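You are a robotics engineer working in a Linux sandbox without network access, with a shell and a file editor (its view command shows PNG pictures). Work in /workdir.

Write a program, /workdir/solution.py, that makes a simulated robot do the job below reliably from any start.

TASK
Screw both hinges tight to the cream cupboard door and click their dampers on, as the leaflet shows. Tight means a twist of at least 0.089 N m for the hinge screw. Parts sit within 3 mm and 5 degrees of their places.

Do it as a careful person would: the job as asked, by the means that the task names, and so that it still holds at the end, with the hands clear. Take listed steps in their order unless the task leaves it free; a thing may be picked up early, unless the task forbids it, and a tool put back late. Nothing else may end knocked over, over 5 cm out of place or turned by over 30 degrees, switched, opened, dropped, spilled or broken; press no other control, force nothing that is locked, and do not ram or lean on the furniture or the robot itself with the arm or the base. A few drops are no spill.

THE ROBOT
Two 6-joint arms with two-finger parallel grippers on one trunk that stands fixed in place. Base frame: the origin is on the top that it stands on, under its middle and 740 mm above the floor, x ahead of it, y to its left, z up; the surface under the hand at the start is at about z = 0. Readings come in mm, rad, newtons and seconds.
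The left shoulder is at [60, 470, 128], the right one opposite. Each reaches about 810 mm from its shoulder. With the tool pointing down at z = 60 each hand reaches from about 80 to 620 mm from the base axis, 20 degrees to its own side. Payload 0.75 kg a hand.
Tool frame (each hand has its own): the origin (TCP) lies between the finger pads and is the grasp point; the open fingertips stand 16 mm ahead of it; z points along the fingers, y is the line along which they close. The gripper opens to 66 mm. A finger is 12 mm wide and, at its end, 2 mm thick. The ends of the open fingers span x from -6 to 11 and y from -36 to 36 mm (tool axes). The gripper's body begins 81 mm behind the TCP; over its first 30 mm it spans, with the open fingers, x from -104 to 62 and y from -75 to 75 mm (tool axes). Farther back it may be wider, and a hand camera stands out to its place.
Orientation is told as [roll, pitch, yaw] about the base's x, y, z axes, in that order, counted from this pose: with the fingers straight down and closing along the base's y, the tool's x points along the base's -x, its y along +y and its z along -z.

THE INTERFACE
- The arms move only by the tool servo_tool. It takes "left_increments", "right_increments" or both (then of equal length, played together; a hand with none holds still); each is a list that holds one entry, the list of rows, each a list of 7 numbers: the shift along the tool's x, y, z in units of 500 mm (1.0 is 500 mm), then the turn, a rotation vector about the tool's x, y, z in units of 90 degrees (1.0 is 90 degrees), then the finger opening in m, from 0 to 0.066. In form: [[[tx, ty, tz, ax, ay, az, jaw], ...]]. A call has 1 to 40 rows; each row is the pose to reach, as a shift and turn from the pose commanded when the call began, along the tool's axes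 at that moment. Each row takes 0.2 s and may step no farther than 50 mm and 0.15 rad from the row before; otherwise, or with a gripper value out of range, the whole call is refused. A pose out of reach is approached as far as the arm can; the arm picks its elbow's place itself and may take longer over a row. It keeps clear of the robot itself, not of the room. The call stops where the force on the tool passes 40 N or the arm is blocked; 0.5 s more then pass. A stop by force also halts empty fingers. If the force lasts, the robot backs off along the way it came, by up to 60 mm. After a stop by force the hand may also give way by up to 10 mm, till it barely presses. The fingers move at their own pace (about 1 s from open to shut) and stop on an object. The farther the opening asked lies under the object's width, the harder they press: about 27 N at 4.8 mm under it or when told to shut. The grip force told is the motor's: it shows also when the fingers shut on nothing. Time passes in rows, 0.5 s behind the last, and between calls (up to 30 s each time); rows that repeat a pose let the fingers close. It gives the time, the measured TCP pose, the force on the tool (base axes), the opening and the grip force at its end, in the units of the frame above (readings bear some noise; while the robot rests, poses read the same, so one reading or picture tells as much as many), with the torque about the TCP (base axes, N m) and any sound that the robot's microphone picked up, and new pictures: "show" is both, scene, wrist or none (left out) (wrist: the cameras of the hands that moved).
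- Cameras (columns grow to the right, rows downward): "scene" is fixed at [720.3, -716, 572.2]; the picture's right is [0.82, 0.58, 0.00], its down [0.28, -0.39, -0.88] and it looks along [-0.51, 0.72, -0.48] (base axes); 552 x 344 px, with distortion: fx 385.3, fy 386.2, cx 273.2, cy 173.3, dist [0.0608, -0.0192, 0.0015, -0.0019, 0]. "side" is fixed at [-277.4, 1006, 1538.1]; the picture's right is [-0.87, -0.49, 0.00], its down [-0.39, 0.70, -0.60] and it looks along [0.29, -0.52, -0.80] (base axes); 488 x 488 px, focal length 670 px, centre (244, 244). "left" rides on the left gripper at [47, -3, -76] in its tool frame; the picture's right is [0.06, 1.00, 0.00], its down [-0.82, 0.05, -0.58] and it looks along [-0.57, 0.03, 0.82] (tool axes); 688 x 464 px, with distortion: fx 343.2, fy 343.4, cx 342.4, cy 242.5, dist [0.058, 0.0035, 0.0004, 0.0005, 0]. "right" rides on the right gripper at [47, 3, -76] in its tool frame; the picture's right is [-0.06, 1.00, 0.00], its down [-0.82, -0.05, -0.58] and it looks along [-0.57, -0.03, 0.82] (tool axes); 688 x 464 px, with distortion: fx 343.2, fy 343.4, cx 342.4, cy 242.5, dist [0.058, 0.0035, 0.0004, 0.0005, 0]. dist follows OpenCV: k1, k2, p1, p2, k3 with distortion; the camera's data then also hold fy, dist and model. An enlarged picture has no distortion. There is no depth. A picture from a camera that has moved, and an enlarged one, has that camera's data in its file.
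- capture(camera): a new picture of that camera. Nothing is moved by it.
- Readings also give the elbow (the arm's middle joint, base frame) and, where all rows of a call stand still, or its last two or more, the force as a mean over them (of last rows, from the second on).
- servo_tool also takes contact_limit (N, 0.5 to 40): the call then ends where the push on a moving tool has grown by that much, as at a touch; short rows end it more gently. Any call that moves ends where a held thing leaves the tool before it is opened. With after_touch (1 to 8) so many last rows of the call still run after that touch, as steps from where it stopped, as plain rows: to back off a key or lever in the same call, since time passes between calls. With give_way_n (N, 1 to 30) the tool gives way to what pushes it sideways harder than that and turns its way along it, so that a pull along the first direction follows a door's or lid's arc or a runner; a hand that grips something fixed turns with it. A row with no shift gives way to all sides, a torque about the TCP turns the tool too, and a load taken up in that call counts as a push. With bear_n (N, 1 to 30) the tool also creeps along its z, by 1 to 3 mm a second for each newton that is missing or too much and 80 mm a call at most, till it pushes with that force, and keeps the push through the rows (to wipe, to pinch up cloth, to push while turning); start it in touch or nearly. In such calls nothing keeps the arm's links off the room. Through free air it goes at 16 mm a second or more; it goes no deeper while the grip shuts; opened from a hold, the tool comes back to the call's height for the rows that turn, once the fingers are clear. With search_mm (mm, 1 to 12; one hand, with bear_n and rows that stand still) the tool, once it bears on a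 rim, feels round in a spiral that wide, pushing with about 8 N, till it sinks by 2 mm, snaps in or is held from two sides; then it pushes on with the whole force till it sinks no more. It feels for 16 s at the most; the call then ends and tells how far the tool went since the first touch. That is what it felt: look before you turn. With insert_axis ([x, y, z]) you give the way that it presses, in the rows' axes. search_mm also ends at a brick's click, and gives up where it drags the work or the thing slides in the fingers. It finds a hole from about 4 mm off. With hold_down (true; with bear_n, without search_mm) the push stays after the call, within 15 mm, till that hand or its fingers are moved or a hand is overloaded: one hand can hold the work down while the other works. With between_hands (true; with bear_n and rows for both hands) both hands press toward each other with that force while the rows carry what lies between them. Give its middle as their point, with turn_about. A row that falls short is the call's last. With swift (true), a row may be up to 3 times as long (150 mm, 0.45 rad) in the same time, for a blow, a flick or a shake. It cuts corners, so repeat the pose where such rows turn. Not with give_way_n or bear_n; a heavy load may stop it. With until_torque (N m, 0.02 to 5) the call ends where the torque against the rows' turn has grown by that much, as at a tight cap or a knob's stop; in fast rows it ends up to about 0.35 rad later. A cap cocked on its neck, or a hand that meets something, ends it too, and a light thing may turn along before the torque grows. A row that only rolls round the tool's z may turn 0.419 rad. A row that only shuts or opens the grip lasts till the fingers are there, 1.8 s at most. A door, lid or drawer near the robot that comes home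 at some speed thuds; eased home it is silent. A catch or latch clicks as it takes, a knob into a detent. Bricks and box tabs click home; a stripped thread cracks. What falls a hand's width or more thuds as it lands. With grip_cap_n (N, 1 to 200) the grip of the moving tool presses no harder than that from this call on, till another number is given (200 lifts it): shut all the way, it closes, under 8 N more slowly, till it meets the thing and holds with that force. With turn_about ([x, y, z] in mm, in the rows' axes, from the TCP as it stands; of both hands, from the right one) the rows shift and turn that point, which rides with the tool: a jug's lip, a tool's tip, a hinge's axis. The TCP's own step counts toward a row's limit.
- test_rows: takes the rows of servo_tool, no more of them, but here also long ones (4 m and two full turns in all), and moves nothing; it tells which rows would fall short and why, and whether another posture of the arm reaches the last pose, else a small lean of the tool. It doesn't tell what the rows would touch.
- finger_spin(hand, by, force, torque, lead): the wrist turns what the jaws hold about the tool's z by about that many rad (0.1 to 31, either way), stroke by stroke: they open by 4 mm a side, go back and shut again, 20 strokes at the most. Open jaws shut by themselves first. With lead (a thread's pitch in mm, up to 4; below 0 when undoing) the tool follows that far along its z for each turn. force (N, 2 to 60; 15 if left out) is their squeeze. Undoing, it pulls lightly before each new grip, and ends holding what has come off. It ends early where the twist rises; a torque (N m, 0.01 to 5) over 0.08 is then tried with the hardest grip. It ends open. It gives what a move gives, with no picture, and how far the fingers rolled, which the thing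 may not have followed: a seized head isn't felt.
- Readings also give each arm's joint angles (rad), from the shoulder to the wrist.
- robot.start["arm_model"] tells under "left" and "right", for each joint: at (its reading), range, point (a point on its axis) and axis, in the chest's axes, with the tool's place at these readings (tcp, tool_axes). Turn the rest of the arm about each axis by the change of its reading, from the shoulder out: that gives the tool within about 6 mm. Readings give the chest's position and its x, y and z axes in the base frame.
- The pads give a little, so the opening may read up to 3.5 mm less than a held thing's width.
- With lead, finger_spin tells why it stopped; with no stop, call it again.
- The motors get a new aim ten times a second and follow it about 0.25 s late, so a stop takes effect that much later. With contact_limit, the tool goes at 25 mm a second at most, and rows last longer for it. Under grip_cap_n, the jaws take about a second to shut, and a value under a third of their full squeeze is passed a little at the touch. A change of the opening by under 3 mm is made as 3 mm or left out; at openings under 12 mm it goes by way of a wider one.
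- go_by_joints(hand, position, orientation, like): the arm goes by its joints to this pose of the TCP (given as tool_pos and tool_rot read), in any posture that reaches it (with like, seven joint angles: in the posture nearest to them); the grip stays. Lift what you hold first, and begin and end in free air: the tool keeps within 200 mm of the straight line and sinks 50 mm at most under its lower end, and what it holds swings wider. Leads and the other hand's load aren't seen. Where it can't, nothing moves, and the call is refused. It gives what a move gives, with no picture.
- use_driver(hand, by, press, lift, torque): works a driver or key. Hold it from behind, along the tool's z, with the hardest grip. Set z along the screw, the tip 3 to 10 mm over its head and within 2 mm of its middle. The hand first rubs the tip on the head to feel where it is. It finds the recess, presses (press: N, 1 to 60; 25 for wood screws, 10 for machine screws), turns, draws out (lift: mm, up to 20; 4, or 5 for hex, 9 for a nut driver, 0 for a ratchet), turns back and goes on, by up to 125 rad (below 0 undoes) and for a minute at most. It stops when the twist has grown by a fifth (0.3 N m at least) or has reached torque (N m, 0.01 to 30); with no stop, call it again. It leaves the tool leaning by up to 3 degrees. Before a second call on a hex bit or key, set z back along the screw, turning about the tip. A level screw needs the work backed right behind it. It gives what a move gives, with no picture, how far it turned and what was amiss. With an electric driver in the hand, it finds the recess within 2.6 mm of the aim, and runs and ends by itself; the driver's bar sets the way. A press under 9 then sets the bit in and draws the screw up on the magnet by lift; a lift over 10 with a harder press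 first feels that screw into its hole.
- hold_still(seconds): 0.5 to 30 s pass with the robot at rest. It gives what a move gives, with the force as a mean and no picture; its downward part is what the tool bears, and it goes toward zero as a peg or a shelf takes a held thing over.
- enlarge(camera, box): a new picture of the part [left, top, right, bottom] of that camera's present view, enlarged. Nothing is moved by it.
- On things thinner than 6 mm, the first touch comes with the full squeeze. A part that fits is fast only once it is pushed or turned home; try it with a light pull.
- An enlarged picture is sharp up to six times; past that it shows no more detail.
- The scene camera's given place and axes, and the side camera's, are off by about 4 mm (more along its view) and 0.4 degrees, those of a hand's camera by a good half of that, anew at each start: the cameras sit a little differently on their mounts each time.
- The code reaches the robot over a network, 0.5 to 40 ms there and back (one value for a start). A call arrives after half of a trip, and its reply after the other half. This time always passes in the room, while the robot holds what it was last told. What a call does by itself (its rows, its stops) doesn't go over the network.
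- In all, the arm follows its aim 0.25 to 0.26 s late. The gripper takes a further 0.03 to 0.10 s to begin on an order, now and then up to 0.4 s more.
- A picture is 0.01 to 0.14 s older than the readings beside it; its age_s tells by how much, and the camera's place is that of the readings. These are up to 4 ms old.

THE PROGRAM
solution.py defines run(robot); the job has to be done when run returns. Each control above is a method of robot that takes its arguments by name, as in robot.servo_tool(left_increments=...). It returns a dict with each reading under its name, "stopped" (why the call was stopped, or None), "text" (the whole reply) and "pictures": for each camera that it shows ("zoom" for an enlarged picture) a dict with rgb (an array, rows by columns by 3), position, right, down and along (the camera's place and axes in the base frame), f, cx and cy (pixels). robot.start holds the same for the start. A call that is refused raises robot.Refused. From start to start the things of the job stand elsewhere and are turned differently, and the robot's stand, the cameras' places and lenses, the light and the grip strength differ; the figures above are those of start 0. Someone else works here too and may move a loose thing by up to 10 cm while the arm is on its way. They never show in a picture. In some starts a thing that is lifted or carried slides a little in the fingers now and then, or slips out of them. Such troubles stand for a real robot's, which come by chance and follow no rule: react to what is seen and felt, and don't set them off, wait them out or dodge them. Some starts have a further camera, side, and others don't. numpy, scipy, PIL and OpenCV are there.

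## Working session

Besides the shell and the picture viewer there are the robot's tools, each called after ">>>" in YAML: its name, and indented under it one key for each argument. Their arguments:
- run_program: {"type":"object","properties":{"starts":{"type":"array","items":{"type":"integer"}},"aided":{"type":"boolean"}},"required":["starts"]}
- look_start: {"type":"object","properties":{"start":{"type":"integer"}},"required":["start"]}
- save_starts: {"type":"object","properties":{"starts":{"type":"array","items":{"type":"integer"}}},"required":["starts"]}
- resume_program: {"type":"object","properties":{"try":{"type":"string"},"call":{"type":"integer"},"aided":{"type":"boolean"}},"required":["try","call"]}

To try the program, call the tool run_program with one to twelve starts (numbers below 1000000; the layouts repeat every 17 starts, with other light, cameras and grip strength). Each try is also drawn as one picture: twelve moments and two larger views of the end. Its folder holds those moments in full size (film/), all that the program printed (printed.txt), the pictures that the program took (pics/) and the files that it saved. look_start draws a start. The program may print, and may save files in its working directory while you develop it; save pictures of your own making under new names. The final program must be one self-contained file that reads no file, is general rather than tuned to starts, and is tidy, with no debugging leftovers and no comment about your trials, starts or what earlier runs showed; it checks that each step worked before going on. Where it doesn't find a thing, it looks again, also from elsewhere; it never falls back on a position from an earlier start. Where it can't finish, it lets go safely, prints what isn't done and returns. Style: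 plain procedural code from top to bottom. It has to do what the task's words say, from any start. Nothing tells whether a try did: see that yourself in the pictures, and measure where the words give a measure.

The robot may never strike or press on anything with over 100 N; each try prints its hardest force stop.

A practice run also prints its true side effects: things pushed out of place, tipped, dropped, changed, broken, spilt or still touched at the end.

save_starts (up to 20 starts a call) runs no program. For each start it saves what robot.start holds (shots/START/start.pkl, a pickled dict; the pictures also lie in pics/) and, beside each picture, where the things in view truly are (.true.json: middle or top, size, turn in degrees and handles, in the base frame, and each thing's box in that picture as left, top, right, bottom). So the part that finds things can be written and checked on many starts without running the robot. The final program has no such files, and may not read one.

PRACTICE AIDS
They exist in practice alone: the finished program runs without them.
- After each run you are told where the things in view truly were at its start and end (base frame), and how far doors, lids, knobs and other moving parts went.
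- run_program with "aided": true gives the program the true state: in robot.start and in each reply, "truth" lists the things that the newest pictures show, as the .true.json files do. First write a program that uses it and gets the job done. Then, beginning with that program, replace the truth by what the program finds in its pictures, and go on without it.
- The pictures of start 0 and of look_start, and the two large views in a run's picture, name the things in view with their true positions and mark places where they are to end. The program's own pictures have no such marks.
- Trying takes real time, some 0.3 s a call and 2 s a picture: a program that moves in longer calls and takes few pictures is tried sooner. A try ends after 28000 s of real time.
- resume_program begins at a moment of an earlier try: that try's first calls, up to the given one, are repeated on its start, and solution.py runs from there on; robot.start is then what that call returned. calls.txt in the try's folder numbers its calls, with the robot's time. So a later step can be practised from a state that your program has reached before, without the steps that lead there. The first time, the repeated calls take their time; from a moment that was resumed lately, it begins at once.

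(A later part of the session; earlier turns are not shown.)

```bash
cd /workdir; cat src/e_room.py src/f_survey.py
```

```text
# ---------------------------------------------------------------- a height map of the bench, and routes over it

CELL = 3.0
CORNER = np.array([-450.0, -720.0, 0.0])
CELLS = grid(np.arange(270), np.arange(480), [0]).reshape(270, 480, 3) * CELL + CORNER
FLOOR = np.where(np.all(abs(CELLS[..., :2]) < DOOR_HALF, -1), DOOR_TOP, 0.0)
LOW = 32.0          # no loose part or batten is higher
TALL = 275.0        # nothing on the bench is higher
PARKED = {1: np.array([0, -0.49, 1.68, 0, 1.65, 0]), -1: np.array([0, -0.7, 2.3, 0, -0.45, 0])}


def cell_of(points):
    index = np.round((np.asarray(points)[..., :2] - CORNER[:2]) / CELL).astype(int)
    return np.clip(index[..., 0], 0, FLOOR.shape[0] - 1), np.clip(index[..., 1], 0, FLOOR.shape[1] - 1)


def disc(centre, radius):
    return norm(CELLS[..., :2] - np.asarray(centre)[:2], axis=-1) < radius


def widened(heights, margin):
    size = 2 * int(round(margin / CELL)) + 1
    return cv2.dilate(heights.astype(np.float32), cv2.getStructuringElement(cv2.MORPH_ELLIPSE, (size, size)))


def footprint(points, margin):
    mask = np.zeros(FLOOR.shape, np.uint8)
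    cv2.fillConvexPoly(mask, cv2.convexHull(np.column_stack(cell_of(points)[::-1]).astype(np.int32)), 1)
    return widened(mask, margin) > 0


def update_heights(job):
    job['heights'] = np.maximum(job['tall'], FLOOR + LOW * job['occupied'])
    job['padded'] = widened(job['heights'], 15)
    job['roomy'] = np.maximum(job['padded'], LOW) + 8
    job['snug'] = np.maximum(job['heights'], LOW) + 3


def shell(x0, x1, y0, y1, z0, z1, spacing=16):
    """Points on the faces of a box."""
    points = grid(*[np.linspace(a, b, int((b - a) / spacing) + 2) for a, b in ((x0, x1), (y0, y1), (z0, z1))])
    return points[np.any((points == [x0, y0, z0]) | (points == [x1, y1, z1]), axis=1)]


HAND_POINTS = np.vstack([shell(-25, 25, -75, 75, -97, -72), shell(41, 62, -12, 12, -93, -70),
                         shell(-118, -40, -23, 23, -136, -92), shell(-36, 36, -36, 36, -235, -100, 30)])
HAND_BALLS = np.array([[0, 32, -64, 67], [0, -32, -64, 67], [5, 31, -10, 44], [5, -31, -10, 44]])     # centre and radius
TIGHT = np.array([18, 0, 0])        # the slack that a hand may take up to reach a thing


def body_points(arm, q):
    """Points on the hand, on what it holds and, last, on the forearm, when the motors read q."""
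    corners = np.hstack([finger_points(arm['jaw'] or arm['width'], sign).reshape(4, 4, 3) for sign in (-1, 1)])
    fingers = [a + (b - a) * t for a, b in zip(corners, corners[1:]) for t in np.arange(5) / 5]
    load = [] if arm['load'] is None else [apply(arm['held'], arm['load']['hull'])]
    elbow, wrist, tool, _ = chain(arm['side'], q + arm['offset'])
    forearm = np.linspace(wrist, elbow, 8)[:, None] + 36 * grid([-1, 1], [-1, 1], [-1])
    return apply(arm['base'], np.vstack([apply(tool, np.vstack([HAND_POINTS] + fingers + load)), forearm.reshape(-1, 3)]))


def shoulder_of(arm):
    return apply(arm['base'], SHOULDER[arm['side']])


def elbow_room(arm, q, points, others):
    """By how much the hand keeps off its arm's foot and upper arm, and these points of the arm off some others."""
    elbow, _, tool, _ = chain(arm['side'], q)
    foot = SHOULDER[arm['side']] * [1, 1, 0]
    balls = apply(tool, HAND_BALLS[:, :3]) - foot
    off_foot = np.hypot(np.maximum(norm(balls[:, :2], axis=1) - 80, 0), np.maximum(balls[:, 2] - 75, 0)) - HAND_BALLS[:, 3]
    upper_arm = apply(arm['base'], np.linspace(SHOULDER[arm['side']], elbow, 9))
    return np.array([off_foot.min() - 14, cdist(points[:-32:2], upper_arm).min() - 62, cdist(points[::3], others).min() - 45])


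def is_clear(arm, q, heights, others, slack=0):
    """Whether the arm keeps over these heights, and has its elbow room but for some slack."""
    points = body_points(arm, q)
    return np.all(points[:, 2] >= heights[cell_of(points)]) and np.all(elbow_room(arm, q, points, others) + slack > 0)


def other_points(arm):
    return body_points(arm['other'], arm['other']['q'])[::2]


def lifted(arm, q, height, back=0):
    """The joints with the hand raised and drawn back: along a straight line if it can be, else by the shoulder alone."""
    tool = tool_at(arm, q)
    straight = joints_for(arm, shifted(tool, UP * height - level(q[0]) * back))
    if within_range(straight) and abs(straight - q).max() < 1.2:
        return straight
    return q - np.array([0, height / max(norm((tool[:3, 3] - shoulder_of(arm))[:2]), 250), 0, 0, 0, 0])


def route(job, arm, goal, heights):
    """The stops of a low way over these heights to the goal's joint readings, or None."""
    others = other_points(arm)

    def open_leg(start, end, ground=heights, slack=0):
        count = int(abs(end - start).max() / 0.04) + 1
        steps = sorted(np.arange(count + 1) / count, key=lambda t: abs(t - 0.5))
        return all(is_clear(arm, start + (end - start) * t, ground, others, slack) for t in steps)

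    def ways_up(q):
        """The poses in the clear to which the hand can rise without coming much nearer to anything."""
        slack = np.maximum(-elbow_room(arm, q, body_points(arm, q), others), 0) + [3, 5, 12]
        ground = job['tall'] - 3 if is_clear(arm, q, job['tall'] - 3, others, slack) else FLOOR - 99
        ups = []
        for back in (0, -50, 60, 140):
            if len(ups) < 3:
                ups += [up for up in (lifted(arm, q, height, back) for height in (0, 15, 30, 55, 90, 140, 200, 280))
                        if within_range(up, 0.0) and open_leg(up, up) and open_leg(q, up, ground, slack)]
        return ups

    if not is_clear(arm, goal, FLOOR - 9, others, TIGHT):
        return None
    pairs = sorted(itertools.product(enumerate(ways_up(arm['q'])), enumerate(ways_up(goal))), key=lambda pair: pair[0][0] + pair[1][0])
    drawn_back = [np.r_[q[0], PARKED[arm['bent']][1:]] for q in (arm['q'], (arm['q'] + goal) / 2, goal)]
    for via in ([], drawn_back[1:2], drawn_back[::2]):
        for (_, up), (_, over) in pairs:
            stops = [up] + via + [over]
            if all(open_leg(a, b) for a, b in zip(stops, stops[1:])):
                stops = [arm['q']] + stops + [goal]
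                return [b for a, b in zip(stops, stops[1:]) if abs(b - a).max() > 1e-4]
    return None


def travel(robot, job, arm, goal):
    """Takes the arm to these joint readings; the other one makes way. False if there is no way or it was stopped."""
    if not arm['synced']:
        synchronise(robot, arm)
    stops, other = route(job, arm, goal, job['roomy']), arm['other']
    if stops is None and other['load'] is None:
        way_out = route(job, other, PARKED[other['bent']], job['roomy'])
        if way_out and swing(robot, other, way_out):
            stops = route(job, arm, goal, job['roomy'])
    if stops is None:
        stops = route(job, arm, goal, job['snug'])
    return stops is not None and (not stops or swing(robot, arm, stops))


def park(robot, job, arm):
    return abs(arm['q'] - PARKED[arm['bent']]).max() < 0.1 or travel(robot, job, arm, PARKED[arm['bent']])


def effort(arm, q):
    return abs(q - arm['q']) @ [2, 2, 1.5, 1, 1, 0.6]


def leaned(yaw, toward, angle):
    """A tool rotation with the fingers swung from straight down toward a heading."""
    return turn(np.cross(-UP, level(toward)) * angle) @ attitude(yaw)


def aimed(arm, target, rotation, distance, slant):
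    """The tool pose that puts the camera this far from a target, on a line of sight that slants from the fingers."""
    sight = np.array([-np.sin(slant), 0, np.cos(slant)])
    return pose(target - rotation @ (sight * distance + arm['mount'][:3, 3]), rotation)


def viewpoints(job, arm, tools):
    """The joint readings of those tool poses that the arm can take with room to spare."""
    others = other_points(arm)
    for tool in tools:
        q = joints_for(arm, tool)
        if within_range(q, 0.1) and is_clear(arm, q, job['roomy'], others):
            yield q


def in_sight(job, eye, target):
    """Whether no tall thing and no fitted part comes between an eye and a target."""
    line = np.linspace(eye, target + direction(eye - target) * 8, 80)
    return np.all(line[:, 2] > job['tall'][cell_of(line)])


def watch_posts(job, arm, target, distances, tilts, headings=np.arange(36) * np.pi / 18):
    """Joint readings from which the camera sees a target, each with its line of sight.

    The line takes one of the headings; its length and its tilt from the vertical lie within the given ranges.
    """
    random, others, posts = job['random'], other_points(arm), []
    for _ in range(2500):
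        rotation = leaned(random.uniform(-np.pi, np.pi), random.choice(headings), random.uniform(*tilts))
        sight, distance, slant = rotation[:, 2], random.uniform(*distances), random.uniform(0.25, 0.8)
        q = joints_for(arm, aimed(arm, target, rotation @ about_y(slant), distance, slant))
        if (within_range(q, 0.1) and in_sight(job, target - sight * distance, target) and is_clear(arm, q, job['roomy'], others)
                and cdist(target - np.outer(np.arange(50, distance, 8), sight), others).min() > 22):
            posts.append((q, sight))
        if len(posts) > 40:
            break
    return posts
# ---------------------------------------------------------------- getting to know the arms and the bench

SPARSE = (slice(2, None, 5), slice(2, None, 5))
COLOUR_HEIGHTS = {'metal': 5.0, 'orange': 12.0, 'green': 170.0, 'yellow': 150.0}


def chroma(picture):
    """For each pixel how much redder than green and how much greener than blue it is."""
    red, green, blue = np.log(blurred(picture['rgb'], 0.9) + 6).transpose(2, 0, 1)
    return np.dstack([red - green, green - blue])


def in_view(robot, arm, tool, points):
    """Which points the camera sees past the open fingers with the tool at this pose."""
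    camera = tool @ arm['mount']
    pixels = project(robot.start['pictures'][arm['side']], points, camera)
    return ((points - camera[:3, 3]) @ camera[:3, 2] > 40) & (sample(arm['open view'], pixels) > 0.5)


def view_door(robot, arm):
    """Adds the present view of the door to the arm's calibration."""
    picture = look(robot, arm)
    found = locate_camera(picture, len(arm['views']) < 4)
    if found is not None:
        arm['views'].append((arm['q'], *found))
        calibrate(arm)
        face = project(picture, grid(np.linspace(-70, 100, 12), np.linspace(-150, 150, 12), [DOOR_TOP]), found[0])
        arm['creams'].append(np.median(sample(chroma(picture), face[sample(picture['free'], face) > 0.5]), axis=0))


def calibrate_arm(robot, job, arm, count, distances, steepest):
    """Looks at the door from postures that differ as much as they can."""
    random, rim, tools = job['random'], door_edges()[0], []
    for _ in range(2500):
        target = np.array([random.uniform(-130, 0), random.uniform(-130, 130), DOOR_TOP])
        rotation = leaned(*random.uniform(-np.pi, np.pi, 2), random.uniform(0, steepest))
        tools.append(aimed(arm, target, rotation, random.uniform(*distances), random.uniform(0.1, 0.7)))
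    tools = (tool for tool in tools if tool[2, 3] > 70 and in_view(robot, arm, tool, BORES).any()
             and in_view(robot, arm, tool, rim).mean() > 0.45)
    choices, visited = list(itertools.islice(viewpoints(job, arm, tools), 120)), [view[0] for view in arm['views']]
    wanted = len(arm['views']) + count
    for _ in range(2 * count):
        if not choices or len(arm['views']) >= wanted:
            break
        novelty = [min([norm((q - old) * [3, 2, 1.5, 1.5, 1.5, 0.5]) for old in visited] + [9]) - 0.1 * effort(arm, q)
                   for q in choices]
        visited.append(choices.pop(np.argmax(novelty)))
        if travel(robot, job, arm, visited[-1]):
            view_door(robot, arm)


def lookout(arm, inward):
    """The joints with the hand high over the bench, and the arm turned toward the middle by an angle."""
    shoulder = SHOULDER[arm['side']]
    waist = -np.sign(shoulder[1]) * inward
    return backward(arm['side'], pose(shoulder * [1, 1, 0] + level(waist) * 410 + UP * 330, attitude(0.8 * waist, -0.05)))


def meet_door(robot, job):
    """Finds the door, which sets the work frame, and gets a first calibration of both arms from high up."""
    arms = list(job['arms'].values())
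    for arm in arms:
        arm['open view'] = dress(robot.start['pictures'][arm['side']], arm)['free']
        swing(robot, arm, [lifted(arm, arm['q'], max(330 - tool_now(arm)[2, 3], 15))])
        synchronise(robot, arm)
        swing(robot, arm, [PARKED[1]])
    for arm in arms:
        for waist in (1.0, 0.7, 1.3):
            swing(robot, arm, [lookout(arm, waist)])
            door = find_door(look(robot, arm))
            if door is not None:
                break
        swing(robot, arm, [PARKED[1]])
        if door is None:
            return False
        arm['first base'] = inverse(door)
    for arm in arms:
        arm['base'] = arm['first base']
    for arm in arms:
        calibrate_arm(robot, job, arm, 6, (380, 520), 0.7)
        park(robot, job, arm)
    return all(len(arm['views']) >= 3 for arm in arms)


def colour_masks(arm, picture):
    """The pixels that show bare table or door, and those of each colour of the things."""
    red, yellow = (chroma(picture) - np.median(arm['creams'], axis=0)).transpose(2, 0, 1)
    pixels = grid(*map(np.arange, red.shape), [0])[:, 1::-1]
    on_door = np.all(abs(on_plane(picture, pixels, DOOR_TOP)[:, :2]) < DOOR_HALF, axis=1).reshape(red.shape)
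    bright = blurred(picture['rgb'][..., 1], 0.9) > 0.82 * cv2.medianBlur(picture['rgb'][..., 1].copy(), 31)
    cream = (np.hypot(red, 0.7 * yellow) < 0.06) & bright
    yellow = yellow - np.median(np.r_[yellow[(red > 0.14) & (red < 0.42)], 0])        # now counted from the table's
    grey = red < np.maximum(cv2.medianBlur(np.clip(500 * red, 0, 255).astype(np.uint8), 31) / 500 - 0.05, 0.06)
    return {'bare': np.where(on_door, cream, ~grey & (red < 0.45) & (yellow < 0.03 + 0.1 * red)),
            'metal': grey & (red < 0.2) & (yellow < np.where(bright & on_door, 0.01, 0.04)),
            'orange': (red > 0.22) & (yellow > 0.17) & (yellow < 1.5 * red + 0.05),
            'green': (red < -0.15) & (yellow > 0.4 * red + 0.11), 'yellow': (red > 0) & (yellow > 0.3 + 0.7 * red)}


def note_picture(job, arm, picture):
    """Clears the cells of the map that the picture shows bare, and counts the colours over the others."""
    masks, eye = colour_masks(arm, picture), picture['pose'][:3, 3]

    def distances(mask, height):
        """For each cell how far it lies from the mask's edge, inside of it, as a share of the likely error."""
        points = CELLS + np.maximum(FLOOR, height)[..., None] * UP
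        pixels, depth = project(picture, points), (points - eye) @ picture['pose'][:3, 2]
        inside = sample(cv2.distanceTransform(mask.astype(np.uint8), cv2.DIST_L2, 3), pixels)
        seen = (sample(picture['free'], pixels) > 0.9) & (depth > 40) & (norm((CELLS - eye)[..., :2], axis=-1) < 1.3 * eye[2])
        return inside * depth / picture['f'] / (2 + 0.005 * abs(depth)), seen

    inside, seen = distances(masks['bare'] & (picture['free'] > 0.5), 2.0)
    job['occupied'] &= ~(seen & (inside > 1))
    job['sightings'] += seen
    for colour, height in COLOUR_HEIGHTS.items():
        outside, seen = distances(~masks[colour], height)
        job['votes'][colour] += seen * np.where(outside < 1, 1, -1)
    update_heights(job)


def survey(robot, job, arm, wanted):
    """Takes pictures till the wanted cells of the map are known to be bare or have been seen three times."""
    if not wanted.any():
        return
    arm['jaw'] = 66.0
    random, points = job['random'], CELLS[SPARSE]
    tools = (aimed(arm, target, leaned(*random.uniform(-np.pi, np.pi, 2), random.uniform(0, 0.6)),
                   random.uniform(290, 480), random.uniform(0.1, 0.6)) for target in random.choice(CELLS[wanted], 1500))
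    choices = list(itertools.islice(viewpoints(job, arm, tools), 200))
    covers = [in_view(robot, arm, tool, points) & (norm((points - tool[:3, 3])[..., :2], axis=-1) < tool[2, 3] + 30)
              for tool in (tool_at(arm, q) for q in choices)]
    for _ in range(14):
        need = (wanted * job['occupied'] * np.maximum(1 - job['sightings'] / 3, 0) ** 1.5)[SPARSE]
        gains = [need[cells].sum() / (1 + 0.06 * effort(arm, q)) for q, cells in zip(choices, covers)]
        if max(gains, default=0) < 0.005 * wanted[SPARSE].sum() + 1:
            break
        covers.pop(np.argmax(gains))
        if travel(robot, job, arm, choices.pop(np.argmax(gains))):
            note_picture(job, arm, look(robot, arm))


def survey_again(robot, job, wanted):
    """Forgets what lay on these cells, and has each arm look at those on its side."""
    wanted = wanted & job['bench']
    job['occupied'] |= wanted
    job['tried'] &= ~wanted
    for counts in [job['sightings'], *job['votes'].values()]:
        counts[wanted] = 0
    update_heights(job)
    for arm in job['arms'].values():
        other = arm['other']
        nearer = norm(CELLS - shoulder_of(arm), axis=-1) < norm(CELLS - shoulder_of(other), axis=-1) + 80
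        if (nearer & wanted & job['occupied'] & (job['sightings'] < 2)).sum() > 200 and park(robot, job, other):
            survey(robot, job, arm, wanted & nearer)


def strongest(weights, size):
    """Where a patch of this size holds the most weight."""
    score = cv2.blur(weights.astype(np.float32), (int(size / CELL) | 1,) * 2)
    return CELLS[np.unravel_index(score.argmax(), score.shape)]


def map_tall_things(job):
    """Takes wide things for tall ones, save for the arms' own feet, and guesses where the electric driver stands."""
    occupied = job['occupied'] & (FLOOR == 0)
    wide = occupied & (widened(widened(~occupied, 36) == 0, 48) > 0)
    job['tall'] = TALL * wide
    for arm in job['arms'].values():
        job['tall'][disc(shoulder_of(arm), 190)] = 0
        job['tall'][disc(shoulder_of(arm), 70)] = 200
        job['tall'][disc(arm['base'][:3, 3], 60)] = 80
        job['tall'][disc(arm['base'][:3, 3], 38)] = 1000
        job['bench'] &= ~disc(shoulder_of(arm), 120)
    green = strongest(job['votes']['green'] * occupied, 30)
    yellow = strongest(job['votes']['yellow'] * occupied * disc(green, 130), 18)
    job['driver'] = pose(green + UP * STANDING, about_z(heading(yellow - green) + np.pi / 2))
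    door_rims = (widened(FLOOR, 10) > 0) & (widened(FLOOR == 0, 10) > 0) | disc(BORES[0], 31) | disc(BORES[1], 31)
    job['occupied'] &= ~door_rims
    job['bench'] &= (job['tall'] == 0) & ~wide & ~door_rims
    update_heights(job)


def map_tool_block(job, driver_height):
    """Enters the tool block in the map, with the electric driver and the hand driver that stands to its right."""
    block = footprint(apply(job['driver'], grid([-35, 35], [-138, 52], [0])), 6)
    job['tall'] = np.where(block, BLOCK_TOP + 2, job['tall'] * (widened(block, 45) == 0))
    job['tall'][disc(apply(job['driver'], [0, -85, 0]), 24)] = 200
    job['tall'][disc(job['driver'][:3, 3], 34)] = driver_height
    job['bench'] &= ~block
    update_heights(job)


def locate_driver(robot, job):
    """Looks for the electric driver round where it is thought to stand. False if it doesn't show."""
    arm, target = job['arms']['right'], job['driver'][:3, 3] + UP * 30
    arm['jaw'] = 66.0
    set_calibration(arm, arm['fit'])
    frames = [job['driver'] @ pose(rotation=about_z(step * 0.15)) for step in range(-4, 5)]
    for q, _ in watch_posts(dict(job, tall=FLOOR), arm, target, (260, 340), (0.3, 0.8))[:4]:
        if travel(robot, job, arm, q):
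            frame = match(green_only(look(robot, arm)), handle_model, frames, 110, 2.0, [8, 8, 0.3, 0, 0, 0.15], lying=True)
            if frame is not None:
                job['driver'] = frame
                map_tool_block(job, 230)
                return True
    return False


def new_job(robot):
    job = dict(arms=new_arms(robot.start), random=np.random.default_rng(1), home=None,
               tall=np.full(FLOOR.shape, TALL), occupied=np.ones(FLOOR.shape, bool), sightings=np.zeros(FLOOR.shape),
               tried=np.zeros(FLOOR.shape, bool), votes={colour: np.zeros(FLOOR.shape) for colour in COLOUR_HEIGHTS})
    update_heights(job)
    return job


def get_ready(robot, job):
    """Calibrates the arms and maps the bench."""
    if not meet_door(robot, job):
        return False
    left, right = job['arms'].values()
    ahead, aside, _ = np.moveaxis(apply(inverse(left['base']), CELLS), -1, 0)
    job['bench'] = ((ahead > 30) & (ahead < 720) & (abs(aside) < 620)
                    & (disc(shoulder_of(left), 680) | disc(shoulder_of(right), 680) | (FLOOR > 0)))
    survey_again(robot, job, job['bench'])
    map_tall_things(job)
    park(robot, job, left)
    locate_driver(robot, job)
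    for arm in (right, left):
        park(robot, job, arm['other'])
        calibrate_arm(robot, job, arm, 9, (170, 300), 0.85)
    return True
```

```bash
cd /workdir; cat src/d_parts.py src/g_find.py
```

```text
# ---------------------------------------------------------------- the shapes of the parts

HINGE_ARM_TOP = 16.0
SOCKET = -49.7
DAMPER_TOP = 17.1
SCREW_LENGTH = 15.0
HEAD_HEIGHT = 4.0
BLOCK_TOP = 70.0
DRIVER_TIP = np.array([0, 0, -144.0])       # from where its handle is gripped
STANDING = 150.0        # the height of that point while the driver stands in the tool block


def flat_edges(parts):
    points, normals = (np.vstack(column) for column in zip(*parts))
    return points, normals, np.cross(normals, UP)


def hinge_edges():
    """The edges of a hinge's upper faces. Its origin is on the flange over the cup; its arm runs along -x."""
    half = [(19.4, 11.7), (14, 28.5), (12.5, 31), (10, 32), (1.5, 32), (-1, 30.7), (-2.2, 28.3), (-5.8, 19),
            (-15.6, 14.2), (-17.3, 12.5)]
    flange = outline([(x, -y) for x, y in half[::-1]] + half, 0, 3.0)
    pocket = outline(rectangle(-13.2, 12.2, -9.5, 9.5), 0, 3.0)
    parts = [(points[points[:, 0] > limit], normals[points[:, 0] > limit])
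             for (points, normals), limit in ((flange, -17), (pocket, -6))]
    parts += [outline(rectangle(-88.3, -20.3, -8.4, 8.4), HINGE_ARM_TOP, 3.0),
              outline(rectangle(SOCKET - 7.2, SOCKET + 7.2, -4.5, 4.5), HINGE_ARM_TOP, 3.0)]
    parts += [ring(place, 3.05, 14) for place in SCREW_PLACES]
    parts += [ring([x, 0, HINGE_ARM_TOP], 3.4, 14) for x in (-66, -81)]
    return flat_edges(parts)


HINGE_EDGES = hinge_edges()


def hinge_model(eye):
    """The edges of the hinge that its own arm does not hide from an eye in its frame."""
    points = HINGE_EDGES[0]
    seen = np.ones(len(points), bool)
    for height in (2.0, 9.0, HINGE_ARM_TOP):
        passing = points + (eye - points) * (height / max(eye[2], 30.0))
        seen &= (points[:, 2] > 1) | (passing[:, 0] > -17) | (abs(passing[:, 1]) > 9.5)
    return [column[seen] for column in HINGE_EDGES]


def silhouette(solids, eye, spacing):
    """The outline, as an eye sees it, of convex solids that are each given by their corner points."""
    view = (solids[0].mean(0) - eye) / norm(solids[0].mean(0) - eye)
    right = np.cross(view, np.eye(3)[abs(view).argmin()])
    axes = np.array([right, np.cross(view, right)]) / norm(right)

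    def flat(points):
        return ((points - eye) @ axes.T / ((points - eye) @ view)[:, None] * 1000).astype(np.float32)

    hulls = [solid[cv2.convexHull(flat(solid), returnPoints=False).ravel()] for solid in solids]
    edges = []
    for hull in hulls:
        sides = np.roll(hull, -1, 0) - hull
        ends = np.cumsum(norm(sides, axis=1))
        marks = np.arange(spacing / 2, ends[-1], spacing)
        side = np.searchsorted(ends, marks)
        tangents = sides[side] / norm(sides[side], axis=1)[:, None]
        points = hull[side] + sides[side] - tangents * (ends[side] - marks)[:, None]
        others = [flat(other) for other in hulls if other is not hull]
        clear = [all(cv2.pointPolygonTest(other, tuple(p.tolist()), True) < -1 for other in others) for p in flat(points)]
        edges.append(np.c_[points, np.cross(tangents, view), tangents][clear])
    return np.hsplit(np.vstack(edges), 3)


def turned_solid(profile):
    return np.vstack([ring([0, 0, z], radius, 16)[0] for z, radius in profile])


def box_solid(x, y, z0, z1, rounding=0.0):
    """The corner points of a box with rounded edges that stands round the z axis."""
    ball = grid(*[[-1, 0, 1]] * 3)
    ball = ball[norm(ball, axis=1) > 0]
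    corners = grid([rounding - x, x - rounding], [rounding - y, y - rounding], [z0 + rounding, z1 - rounding])
    return (corners[:, None] + rounding * ball / norm(ball, axis=1)[:, None]).reshape(-1, 3)


HEAD_SOLID = turned_solid([(0, 4.5), (2.7, 4.5), (3.6, 4.0), (HEAD_HEIGHT, 3.2)])
SCREW_SOLIDS = [HEAD_SOLID, turned_solid([(0, 2.35), (1.5 - SCREW_LENGTH, 2.35), (-SCREW_LENGTH, 1.65)])]
DAMPER_SOLIDS = [box_solid(21, 11.4, 7, DAMPER_TOP, 1.6), box_solid(18, 11.4, 0, 9, 0.3),
                 turned_solid([(19, 4), (33, 4), (34, 3)]) @ about_y(np.pi / 2).T + [0, 0, 12.3]]
BIT_SOLIDS = [turned_solid([(0, 0.9), (6.5, 2.9), (23.5, 2.9)]), turned_solid([(23.5, 3.4), (60, 3.4)])]
HANDLE_SOLID = box_solid(21, 21, -34, 76, 6)


def screw_model(eye):
    """A screw's outline. Its origin is under its head, and its tip points along -z."""
    return silhouette(SCREW_SOLIDS, eye, 0.7)


def started_model(eye):
    """What shows of a screw that stands in its hole."""
    edges = screw_model(eye)
    return [column[edges[0][:, 2] > -8] for column in edges]


def shank_model(eye):
    """What shows of a screw below the fingers that hold it."""
    edges = screw_model(eye)
    return [column[edges[0][:, 2] < -3] for column in edges]


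def screw_hole_model(eye):
    """The rim of a screw's hole in the flange of a hinge."""
    return flat_edges([ring([0, 0, 0], 3.2, 36)])


def block_hole_model(eye):
    """The rim of the driver's hole in the tool block."""
    return flat_edges([ring([0, 0, 0], 5.7, 40)])


def head_model(eye):
    return silhouette([HEAD_SOLID], eye, 0.5)


def damper_model(eye):
    """A damper's outline. Its origin is under the middle of its body, and its plunger points along x."""
    return silhouette(DAMPER_SOLIDS, eye, 1.5)


def handle_model(eye):
    """The outline of the electric driver's handle, about the point where it is gripped; z runs up its shaft."""
    edges = silhouette([HANDLE_SOLID], eye, 2.5)
    return [column[edges[0][:, 2] > -26] for column in edges]


def bit_model(eye):
    edges = silhouette(BIT_SOLIDS, eye, 0.7)
    return [column[edges[0][:, 2] < 26] for column in edges]


# ---------------------------------------------------------------- fitting shapes to pictures


def contrast(picture, sigma):
    """The picture's colours on a scale where equal ratios are equal steps, with hue stressed, and its roughness if it has one."""
    red, green, blue = np.log(blurred(picture['rgb'], sigma) + 12).transpose(2, 0, 1)
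    colours = np.dstack([green, 2.5 * (red - green), 1.5 * (green - blue)])
    return np.dstack([0.25 * colours, blurred(picture['rough'], sigma)]) if 'rough' in picture else colours


def roughened(picture, place):
    """Adds a map of what is not smooth in the picture. A thread at this place shows whole in it, whatever it mirrors."""
    scale, image = picture['f'] / norm(place - picture['pose'][:3, 3]), contrast(picture, 1.0)
    slopes = sum(cv2.Sobel(image, cv2.CV_32F, *order, scale=0.125) ** 2 for order in ((1, 0), (0, 1)))
    slope = blurred(np.sqrt(slopes @ [1, 0.3, 0.3]), 0.08 * scale)
    rough = slope ** 4 / (slope ** 4 + max(3 * np.median(slope), 0.1 / scale) ** 4)
    brush = cv2.getStructuringElement(cv2.MORPH_ELLIPSE, (int(0.7 * scale) | 1,) * 2)
    return dict(picture, rough=cv2.erode(cv2.morphologyEx(rough, cv2.MORPH_CLOSE, brush), brush))


def green_only(picture):
    """The picture with all that is green in white, and all else in black."""
    red, green, blue = np.log(blurred(picture['rgb'], 0.8) + 8).transpose(2, 0, 1)
    greenness = np.clip(np.minimum(green - red - 0.12, 2 * (green - blue) + 0.05) / 0.25, 0, 1)
    return dict(picture, rgb=np.dstack([40 * np.exp(1.5 * greenness)] * 3))


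def edge_pixels(picture, model, frame):
    """The model's edge points in its own frame, their pixels and their normals in the picture."""
    local, normals, tangents = model(apply(inverse(frame), picture['pose'][:3, 3]))
    return (local, *edge_normals(picture, apply(frame, local), normals @ frame[:3, :3].T, tangents @ frame[:3, :3].T))


def fit_edges(picture, model, frame, spread, reaches, axes):
    """Moves a frame till its model's edges lie on those in the picture.

    spread tells how far the frame may be off along and about the given axes; reaches are in mm.
    Returns the frame and the share of the edges in view that were found.
    """
    image, change, share = contrast(picture, 1.0), np.zeros(6), 0.0

    def moved(values):
        return nudged(frame, ((values * spread).reshape(2, 3) @ axes.T).ravel())

    for reach in reaches:
        local, pixels, across = edge_pixels(picture, model, moved(change))
        scale = picture['f'] / np.mean((apply(moved(change), local) - picture['pose'][:3, 3]) @ picture['pose'][:3, 2])
        span = max(reach * scale, 2.0)
        offsets = np.linspace(-span, span, int(4 * span) + 1)
        line = pixels[:, None] + offsets[:, None] * across[:, None]
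        step = norm(sample(image, line + 1.2 * across[:, None]) - sample(image, line - 1.2 * across[:, None]), axis=-1)
        offset, strength = peaks(np.minimum(step, 0.15 + 0.3 * step) * (1 - 0.5 * (offsets / span) ** 2), offsets)
        visible = sample(picture['free'], line[:, [0, -1]]).min(1) > 0.9
        good = visible & (strength > 0.04) & (abs(offset) < 0.9 * span)
        if good.sum() < 12:
            return frame, 0.0
        seen = pixels + offset[:, None] * across

        def errors(values):
            return ((project(picture, apply(moved(values), local[good])) - seen[good]) * across[good]).sum(1) / scale

        def cost(values):
            miss = errors(values) / (reach / 4)
            return np.r_[np.sign(miss) * np.sqrt(np.log1p(miss ** 2)), values]

        change = least_squares(cost, change, max_nfev=10).x
        share = np.sum(abs(errors(change)) < 0.6 * span / scale) / visible.sum()
    return moved(change), share


def edge_maps(picture, shrink):
    """How clear an edge the shrunk picture has at each pixel, for eight directions of its normal."""
    image = cv2.resize(contrast(picture, max(0.6, 0.6 * shrink)), None, fx=1 / shrink, fy=1 / shrink, interpolation=cv2.INTER_AREA)
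    free = cv2.resize(picture['free'].astype(np.float32), image.shape[1::-1], interpolation=cv2.INTER_AREA)
    dx, dy = (cv2.Sobel(image, cv2.CV_32F, *order, scale=0.125) for order in ((1, 0), (0, 1)))
    slopes = np.array([norm(dx * np.cos(a) + dy * np.sin(a), axis=-1) for a in np.arange(8) * np.pi / 8])
    clear = np.maximum(slopes - 1.5 * np.roll(slopes, 4, 0), 0)
    return clear / (clear + 0.03) * free


def search(picture, model, frames, radius, step, lying):
    """Slides each frame's model about the picture by up to radius mm. Gives (score, frame) pairs, the best first.

    A frame that is lying keeps its height; any other keeps its distance from the camera.
    """
    eye, along = picture['pose'][:3, 3], picture['pose'][:3, 2]
    middle = model(apply(inverse(frames[0]), eye))[0].mean(0)
    scale = picture['f'] / max((apply(frames[0], middle) - eye) @ along, 30)
    shrink = max(1.0, step * scale)
    half = int(radius * scale / shrink) + 1
    maps = np.pad(edge_maps(picture, shrink), ((0, 0), (half, half), (half, half)))
    size, results = 2 * half + 1, []
    for frame in frames:
        local, pixels, across = edge_pixels(picture, model, frame)
        ways = np.round(np.arctan2(across[:, 1], across[:, 0]) * 8 / np.pi).astype(int) % 8
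        total = np.zeros((size, size), np.float32)
        for (x, y), way in zip(np.round((pixels + 0.5) / shrink - 0.5).astype(int), ways):
            if 0 <= y <= maps.shape[1] - size and 0 <= x <= maps.shape[2] - size:
                total += maps[way, y:y + size, x:x + size]
        offset = (np.array(np.unravel_index(total.argmax(), total.shape))[::-1] - half) * shrink
        centre = apply(frame, middle)
        pixel = project(picture, centre) + offset
        found = on_plane(picture, pixel, centre[2]) if lying else eye + rays(picture, pixel) * ((centre - eye) @ along)
        in_view = max(sample(picture['free'], pixels + offset).sum(), 0.6 * len(local))
        results.append((total.max() / in_view, shifted(frame, found[0] - centre)))
    return sorted(results, key=lambda result: -result[0])


def best_fit(picture, model, frames, radius, step, spread, axes, lying):
    """How well the model fits the picture near one of the frames at best, and its pose there."""
    fits = []
    for _, frame in search(picture, model, frames, radius, step, lying)[:3]:
        frame, share = fit_edges(picture, model, frame, np.array(spread), step * np.array([3.0, 1.6, 0.9, 0.6]), axes)
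        fits.append((share * search(picture, model, [frame], 0, step, lying)[0][0], frame))
    return max(fits, key=lambda fit: fit[0])


def match(picture, model, frames, radius, step, spread, axes=np.eye(3), lying=False):
    """The pose near one of the frames at which the model shows in the picture, or None. step is its grain, in mm."""
    if picture is None:
        return None
    quality, frame = best_fit(picture, model, frames, radius, step, spread, axes, lying)
    return frame if quality > 0.36 else None


def register(picture, arm, model, frame, radius, step):
    """Shifts the arm's calibration and its picture till a thing that is known to be at this pose shows there."""
    found = match(picture, model, [frame], radius, step, [1, 1, 1, 0, 0, 0])
    if found is not None:
        sight, error = direction((frame - picture['pose'])[:3, 3]), (found - frame)[:3, 3]
        arm['base'] = shifted(arm['base'], sight * (error @ sight) - error)
        picture['pose'] = camera_now(arm)
    return found is not None


def placed_by_two_views(first, frame, second, again, length):
    """The pose of a rod that shows at a frame in one picture, moved along the lines of sight till it lines up in another too."""
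    eye, other_eye = first['pose'][:3, 3], second['pose'][:3, 3]
    across = np.cross(again[:3, 2], again[:3, 3] - other_eye)
    start, end = (eye + sight * (across @ (other_eye - eye)) / (across @ sight)
                  for sight in apply(frame, [[0, 0, 0], [0, 0, length]]) - eye)
    return aligned(start, (end - start) / length, frame)
# ---------------------------------------------------------------- the kinds of parts, and finding them

LYING_SCREW = about_y(np.radians(-81))


def screw_grip(pitch):
    """The tool's pose on the head of a lying screw, with the fingertips just on the table."""
    return pose([0, 0, 1.4], LYING_SCREW.T @ attitude(np.pi, pitch)) @ pose([-1, 0, -11.8 - 2.6 * pitch])


def side_grips(point, pitches):
    return [pose(point, attitude(yaw, pitch)) for pitch in pitches for yaw in (np.pi, 0)]


def probes(*radii):
    """The offsets at which a place is tried, the likeliest first."""
    return np.vstack([np.zeros((1, 3))] + [ring([0, 0, 0], radius, 6)[0][[0, 3, 1, 4, 2, 5]] for radius in radii])


def slips(pivot, pitches, skews=(0,)):
    """The ways in which a part may have turned in the fingers, about its own axes."""
    return [swivelled(pose(), pivot, turn([skew, pitch, 0])) for pitch in pitches for skew in skews]


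def kind_of_part(**traits):
    return dict(traits, hull=np.vstack([shell(*box) for box in traits['boxes']]))


# For each kind: its shape and how it rests; the grain of its fit; its grips, the best first; its width in the fingers and
# their opening; how it may shift in them; how far over its place it is lined up, and how exactly.
HINGE = kind_of_part(
    name='hinge', model=hinge_model, colour='metal', size=108, patch=60, grain=2.0,
    boxes=[(-18, 19, -32, 32, -2, 0), (-16, 16, -16, 16, -14, -2), (-88, -9, -8, 8, 2, HINGE_ARM_TOP)],
    rests=[pose([0, 0, 17], about_y(-0.21)), pose([0, 0, 14])], wobble=[2, 0.05, 0.08],
    grips=side_grips([-35, 0, 17], (0, 0.3, -0.3, 0.55, -0.55)), width=16.2, opening=38, touch=0,
    slips=slips([-35, 0, 7], (0, -0.12, 0.12, -0.25, 0.25)), slack=[3, 0.6, 3, 0.015, 0.1, 0.015],
    nose=[0, 0, -14], turns=[0], lead_in=14, accuracy=0.6)
SCREW = kind_of_part(
    name='screw', model=screw_model, colour='metal', size=20, patch=15, grain=0.6,
    boxes=[(-4, 4, -4, 4, -SCREW_LENGTH, HEAD_HEIGHT)],
    rests=[pose([0, 0, 4.4], LYING_SCREW)], wobble=[0.4, 0.08, 0.08],
    grips=[screw_grip(pitch) for pitch in (0.66, 0.61, 0.56, 0.3, 0)], width=7.9, opening=20, touch=2.2,
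    slips=slips([0, 0, 2], [0], (0, -0.08, 0.08, -0.16, 0.16, -0.24, 0.24)), slack=[0.7, 0.7, 0.5, 0.1, 0.02, 0.1],
    nose=[0, 0, -SCREW_LENGTH], turns=np.arange(36) * np.pi / 18, lead_in=9.5, accuracy=0.3)
DAMPER = kind_of_part(
    name='damper', model=damper_model, colour='orange', size=56, patch=27, grain=1.2,
    boxes=[(-21, 34, -11, 11, 0, DAMPER_TOP)], rests=[pose()], wobble=[0.8, 0.02, 0.02],
    grips=side_grips([0, 0, 21], (0, 0.25, -0.25, 0.5, -0.5)), width=22.3, opening=42, touch=0,
    slips=slips([0, 0, 11], (0, -0.12, 0.12, -0.25, 0.25)), slack=[3, 0.6, 2, 0.015, 0.08, 0.015],
    nose=[0, 0, 0], turns=[0], lead_in=10, accuracy=0.5)


def resting(place, yaw, rest):
    return pose(place * [1, 1, 0] + UP * FLOOR[cell_of(place)], about_z(yaw)) @ rest


def middle_of(kind, frame):
    return apply(frame, (kind['hull'].min(0) + kind['hull'].max(0)) / 2)


def lying_spread(kind):
    return [5, 5, *kind['wobble'], 0.15]


def hint(job, kind):
    """The likeliest place on the map for a loose part of this kind that has not been tried, or None."""
    seen = np.clip(job['votes'][kind['colour']] / 2, 0, 1) * job['occupied'] * job['bench']
    size = int(kind['patch'] / CELL) | 1
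    alone = 1 - cv2.blur(job['occupied'].astype(np.float32), (3 * size, 3 * size))
    score = cv2.blur(seen.astype(np.float32), (size, size)) * alone * ~job['tried']
    return CELLS[np.unravel_index(score.argmax(), score.shape)] if score.max() > 0.08 else None


def inspect(robot, job, kind, place, radius):
    """Looks from above for a part that lies within a radius of a place. Gives its pose, or None."""
    target = resting(place, 0, pose([0, 0, 8]))[:3, 3]
    near = 140 + kind['size'] + radius / 2
    frames = [resting(place, yaw, rest) for yaw in np.arange(0, 2 * np.pi, 6 * kind['grain'] / kind['size']) for rest in kind['rests']]
    for arm in sorted(job['arms'].values(), key=lambda arm: norm(shoulder_of(arm) - target)):
        arm['jaw'] = 66.0
        set_calibration(arm, arm['fit'])
        park(robot, job, arm['other'])
        posts = watch_posts(job, arm, target, (near, near + 30), (0, 0.3)) or watch_posts(job, arm, target, (near, near + 90), (0, 0.7))
        if posts and travel(robot, job, arm, min((q for q, _ in posts), key=lambda q: effort(arm, q))):
            picture = zoom(robot, arm, target, radius + 0.7 * kind['size'])
            return match(picture, kind['model'], frames, radius, kind['grain'], lying_spread(kind), lying=True)
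    return None


def find_part(robot, job, kind):
    """The pose of a loose part of this kind. The bench is surveyed anew when the map's hints run out."""
    for attempt in range(3):
        if attempt:
            survey_again(robot, job, job['bench'])
        for _ in range(8):
            place = hint(job, kind)
            if place is None:
                break
            job['tried'] |= disc(place, kind['patch'])
            frame = inspect(robot, job, kind, place, 8 + 0.4 * kind['size'])
            if frame is not None and job['bench'][cell_of(apply(frame, kind['hull']))].any():
                return frame
    return None


def mark(job, kind, frame, there):
    """Enters a loose part in the map, or wipes its colour from it."""
    cells = footprint(apply(frame, kind['hull']), 5 if there else 12)
    job['votes'][kind['colour']][cells] = 3 * there
    job['occupied'] |= cells & there
    update_heights(job)


def mark_fitted(job, kind, frame):
    for box in kind['boxes']:
        corners = apply(frame, shell(*box))
        job['tall'] = np.maximum(job['tall'], footprint(corners, 3) * corners[:, 2].max())
    cells = footprint(apply(frame, kind['hull']), 6)
    job['occupied'] &= ~cells
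    job['bench'] &= ~cells
    update_heights(job)
```

```bash
cd /workdir; cat dev.py m.py m_full.py head.py cards.py build.sh; ls runs | tail -8; grep -n '^##' runs/050_start9/trace.txt
```

```text
# ---- dev only
import pickle, time, os
np.set_printoptions(precision=2,suppress=True,linewidth=200)
LOG=[]; PICS=[]
class Spy:
    def __init__(s,robot,n=0): s.r=robot; s.start=robot.start; s.Refused=robot.Refused; s.n=n; s.truth=robot.start.get('truth'); s.t=robot.start.get('time')
    def __getattr__(s,name):
        def f(**k):
            s.n+=1
            r=getattr(s.r,name)(**k)
            if 'time' in r: s.t=r['time']
            if s.n>1600: raise RuntimeError('too long')
            LOG.append((s.n,name,k,{a:b for a,b in r.items() if a not in('pictures',)}))
            return r
        return f
def keep(robot,tag,p,**k):
    if p is not None: PICS.append(dict(p,tag=tag,n=robot.n,free=p['free'].astype(np.uint8),**k))
    return p
def save(robot,name,state):
    for a in state['arms'].values(): a['kind']=a['load']; a['load']=a['load'] and dict(name=a['load']['name'])
    kinds=[a.pop('kind') for a in state['arms'].values()]
    pickle.dump((robot.n,state,{k:{a:b for a,b in v.items()} for k,v in robot.start['pictures'].items()}),open(f'{name}.pkl','wb')); print('%s@%d'%(name,robot.n),end=' ')
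    for a,k in zip(state['arms'].values(),kinds): a['load']=k
def load(robot,path):
    n,state,pics=pickle.load(open('/workdir/'+path,'rb')); robot.n=n; robot.start=dict(robot.start,pictures=pics); rekind(state); return state
def dump():
    pickle.dump(LOG,open('log.pkl','wb')); pickle.dump(PICS,open('pics.pkl','wb'))
def say(robot,arm,tag='',goal=None,point=(0,0,16)):
    r=arm['reply']; h=arm['side']; t=tool_now(arm)
    print(robot.n,tag,h[0],'p',apply(t,point),'' if goal is None else 'miss %s %s'%(apply(t,point)-apply(goal,point),np.degrees(gap(t,goal)[3:])),'F',r[h+'_ft_force'],'w',r[h+'_grip_width'],r[h+'_gripper_force'],r['stopped'] or '')
rad=np.radians

def spy_on(robot):
    """keeps every hand picture, tagged by its caller"""
    import sys
    g=globals(); dress0=g['dress']
    def dress1(p,arm):
        out=dict(dress0(p,arm),n=robot.n)
        PICS.append(dict(out,rgb=cv2.imencode('.jpg',out['rgb'],[cv2.IMWRITE_JPEG_QUALITY,97,cv2.IMWRITE_JPEG_SAMPLING_FACTOR,cv2.IMWRITE_JPEG_SAMPLING_FACTOR_444])[1],free=np.packbits(out['free']>0.5),tag=sys._getframe(2).f_code.co_name,n=robot.n,side=arm['side'],q=arm['q'],width=arm['width'],cream=arm.get('cream'),tool=tool_now(arm)))
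        return out
    g['dress']=dress1
def show(v):
    if isinstance(v,np.ndarray) and v.shape==(4,4): return '<%s z%s>'%(v[:3,3].round(1),v[:3,2])
    if isinstance(v,dict): return v.get('name') or v.get('side','job')[0]
    if isinstance(v,(tuple,list)): return '('+' '.join(show(x) for x in v[:5])+')' if len(v)<6 else '[%d]'%len(v)
    if isinstance(v,(float,np.floating)): return '%.2f'%v
    return str(v)
OUT=[]
def note(*a): OUT.append(' '.join(x if isinstance(x,str) else show(x) for x in a))
def trace(robot):
    """logs the main steps to trace.txt"""
    g=globals()
    def wrap_(name,after):
        if name not in g: return
        f=g[name]
        def w(*a,**k):
            n=robot.n; r=f(*a,**k); x=after(r,*a,**k)
            if x is not None: note('%d-%d'%(n,robot.n),name,*x)
            return r
        g[name]=w
    def fit_note(r,p,model,frames,radius,step,spread,axes,lying):
        for P in PICS[-2:]:
            if P['n']==p.get('n'): P.setdefault('fits',[]).append((model.__name__,r[0],P['pose']@inverse(p['pose'])@r[1],frames[0]))
        return model.__name__,'q',r[0],r[1],'d',gap(r[1],frames[0])[:3] if len(frames)<8 else ''
    wrap_('best_fit',fit_note)
    wrap_('hint',lambda r,j,k:(k,r))
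    wrap_('survey_again',lambda r,*a:('',))
    wrap_('travel',lambda r,ro,j,a,q:None if r else ('FAILED',a,q,a['reply']['stopped']))
    wrap_('play',lambda r,ro,a,aims:None if r else ('STOP',a,a['reply']['stopped'],[k for k in a['reply'] if 'reach' in k],apply(tool_now(a),[0,0,16]),a['width']))
    wrap_('hover',lambda r,ro,a,goal,pt,*x:(a,r is not None,'at',apply(tool_now(a),pt),'miss',apply(tool_now(a),pt)-apply(goal,pt)))
    def held(a): return 'held',a['held'][:3,3],'p%.0f'%np.degrees(np.arctan2(-a['held'][0,2],-a['held'][2,2])),'skew%.0f'%np.degrees(a['held'][1,2]),'w',a['width']
    wrap_('find_load',lambda r,p,a,m:(a,r,*held(a),'at',load_now(a)[:3,3]))
    wrap_('register',lambda r,p,a,*x:(a,r,a['base'][:3,3]-(pose(a['fit'][12:15]*CALIBRATION_SPREAD[12:15],turn(a['fit'][15:]*CALIBRATION_SPREAD[15:]))@a['first base'])[:3,3]))
    wrap_('sight_screw',lambda r,ro,a,h:(a,'blind',r,*held(a),'tip',apply(load_now(a),[0,0,-15])-h[:3,3],'axis',load_now(a)[:3,2]))
    wrap_('post_watcher',lambda r,ro,j,w,t,e:(w,r,camera_now(w)[:3,3]-t,e-t))
    wrap_('choose_way',lambda r,*a:(r[0],r[2]))
    wrap_('pick',lambda r,ro,j,a,k,f,gr:(a,k,r,f[:3,3],'w',a['width']))
    for nm in ('push_screw_in','start_screw','fit_hinge','click_damper_on','set_in'): wrap_(nm,lambda r,ro,j,a,*x:(a,r,x[-1][:3,3] if nm!='set_in' and hasattr(x[-1],'shape') else '',a['heard']))
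    wrap_('find_handle',lambda r,ro,a,f:(r,'' if r is None else gap(r,f)[:3],'' if r is None else np.degrees(gap(r,f)[3:]),'tool',tool_now(a)[:3,3]))
    wrap_('check_driver',lambda r,ro,a:(r,'grip',a['held'][:3,3],'tip',apply(a['held'],DRIVER_TIP),a['width']))
    wrap_('sight_bit',lambda r,ro,a,m,s,rr:(None if r is None else r[1],camera_now(a['other'])[:3,3]-s[:3,3]))
    wrap_('locate_bit',lambda r,ro,j,a,m,s,rr:(r,apply(a['held'],DRIVER_TIP),'tip',apply(load_now(a),DRIVER_TIP)-s[:3,3]))
    for nm in ('take_driver','return_driver','drive_screw','bend_wrist','locate_driver'): wrap_(nm,lambda r,*a:(r,))
    wrap_('relay_way',lambda r,*a:(r[0],r[1],r[3]))
    wrap_('lay_down',lambda r,*a:(r,))
    wrap_('rise',lambda r,ro,a,h,*x:None)
    wrap_('seen_near',lambda r,ro,a,k,s:(None if r is None else gap(r,s),))
    wrap_('install',lambda r,ro,j,k,s,f:(k,'left',len(r),'t',robot.t))
    play0=g['play']
    import sys
    def play1(ro,a,aims):
        r=play0(ro,a,aims); who=sys._getframe(1).f_code.co_name
        if who in ('set_in','push_screw_in','pick','press_till_snap','feed','return_driver','drive_screw','click_damper_on'):
            note(str(robot.n),'  play in',who,'nose',apply(tool_now(a)@a['held'],a['load']['nose']) if a['load'] else '','tips',apply(tool_now(a),[0,0,16]),'F',a['reply'][a['side']+'_ft_force'],a['heard'])
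        return r
    g['play']=play1
def upgrade(job,hinges=True):
    L,R=job['arms']['left'],job['arms']['right']; L['other'],R['other']=R,L
    for a in job['arms'].values():
        if len(a['fit'])==24: a['fit']=np.delete(a['fit'],range(6,12)); a['failures']=[]; calibrate(a)
    if hinges:
        job['tall'][(job['tall']<40)]=0
        for s in HINGE_SLOTS: mark_fitted(job,HINGE,s)
    update_heights(job); return job
def rekind(job):
    for a in job['arms'].values():
        if a['load']: a['load']=globals()[a['load']['name'].upper()]
real_run=run
def saving(robot):
    g=globals()
    def after(name,tag):
        f=g[name]
        def w(ro,job,*a):
            r=f(ro,job,*a); t=tag(*a); note('##',t,str(robot.n))
            if not os.path.exists(t+'.pkl'): save(robot,t,job)
            return r
        g[name]=w
    after('get_ready',lambda:'cal'); after('install',lambda k,*a:k['name']+'s'); after('drive_screws',lambda *a:'driven')
def run(robot):
    robot=Spy(robot); spy_on(robot); trace(robot); saving(robot)
    try: main(robot)
    finally: dump(); open('trace.txt','w').write('\n'.join(OUT)+'\n')
SCREW_SLOTS=[h@p for h in HINGE_SLOTS for p in SCREWS_ON_HINGE]
DAMPER_SLOTS=[h@DAMPER_ON_HINGE for h in HINGE_SLOTS]
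def main(robot): real_run(robot)
SCREW_SLOTS=[h@p for h in HINGE_SLOTS for p in SCREWS_ON_HINGE]
DAMPER_SLOTS=[h@DAMPER_ON_HINGE for h in HINGE_SLOTS]
def main(robot): real_run(robot)
SCREW_SLOTS=[h@p for h in HINGE_SLOTS for p in SCREWS_ON_HINGE]
DAMPER_SLOTS=[h@DAMPER_ON_HINGE for h in HINGE_SLOTS]
from viz import *
import sys,re
def cards(run,n0=0,n1=9999,tags=None,model='',w=330,draw=True):
    ims=[]
    for p in pics(run,tags):
        if n0<=p['n']<=n1 and 'fits' in p and re.match(model,p['fits'][0][0]):
            im=p['rgb'].copy(); t=''
            for k,(name,q,F,F0) in enumerate(p['fits']):
                m=globals()[name]; P=apply(F,m(apply(inverse(F),p['pose'][:3,3]))[0]); t+=' %.2f'%q
                if draw: dots(p,P,((0,255,0),(255,255,0),(0,255,255))[k%3],im,1.1)
            im=cv2.resize(im,None,fx=w/im.shape[1],fy=w/im.shape[1],interpolation=cv2.INTER_AREA)
            cv2.putText(im,'%s %d %s %s'%(run[9:],p['n'],p['tag'][:8],t),(4,14),0,0.5,(255,0,0),1); ims.append(im)
    return ims
if __name__=='__main__':
    # cards.py cols width run:n0-n1:tags ...
    cols,w=int(sys.argv[1]),int(sys.argv[2]); ims=[]
    for a in sys.argv[3:]:
        f=a.split(':'); n=[int(x) for x in f[1].split('-')] if len(f)>1 and f[1] else [0,9999]
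        ims+=cards(f[0],n[0],n[-1],f[2].split(',') if len(f)>2 and f[2] else None,f[3] if len(f)>3 else '',w)
    print(len(ims)); sheet(ims[:cols*int(1500/(w*0.68))],cols)
cd /workdir; cat src/[a-z]_*.py dev.py m.py > solution.py; cat src/[a-z]_*.py dev.py head.py > lib.py; python3 -c "import solution"
048_start1
049_start0
050_start0
050_start13
050_start4
050_start7
050_start8
050_start9
4:## cal 114
68:## hinges 193
660:## screws 861
781:## driven 992
998:## screws 1290
1076:## driven 1433
1152:## dampers 1530
```

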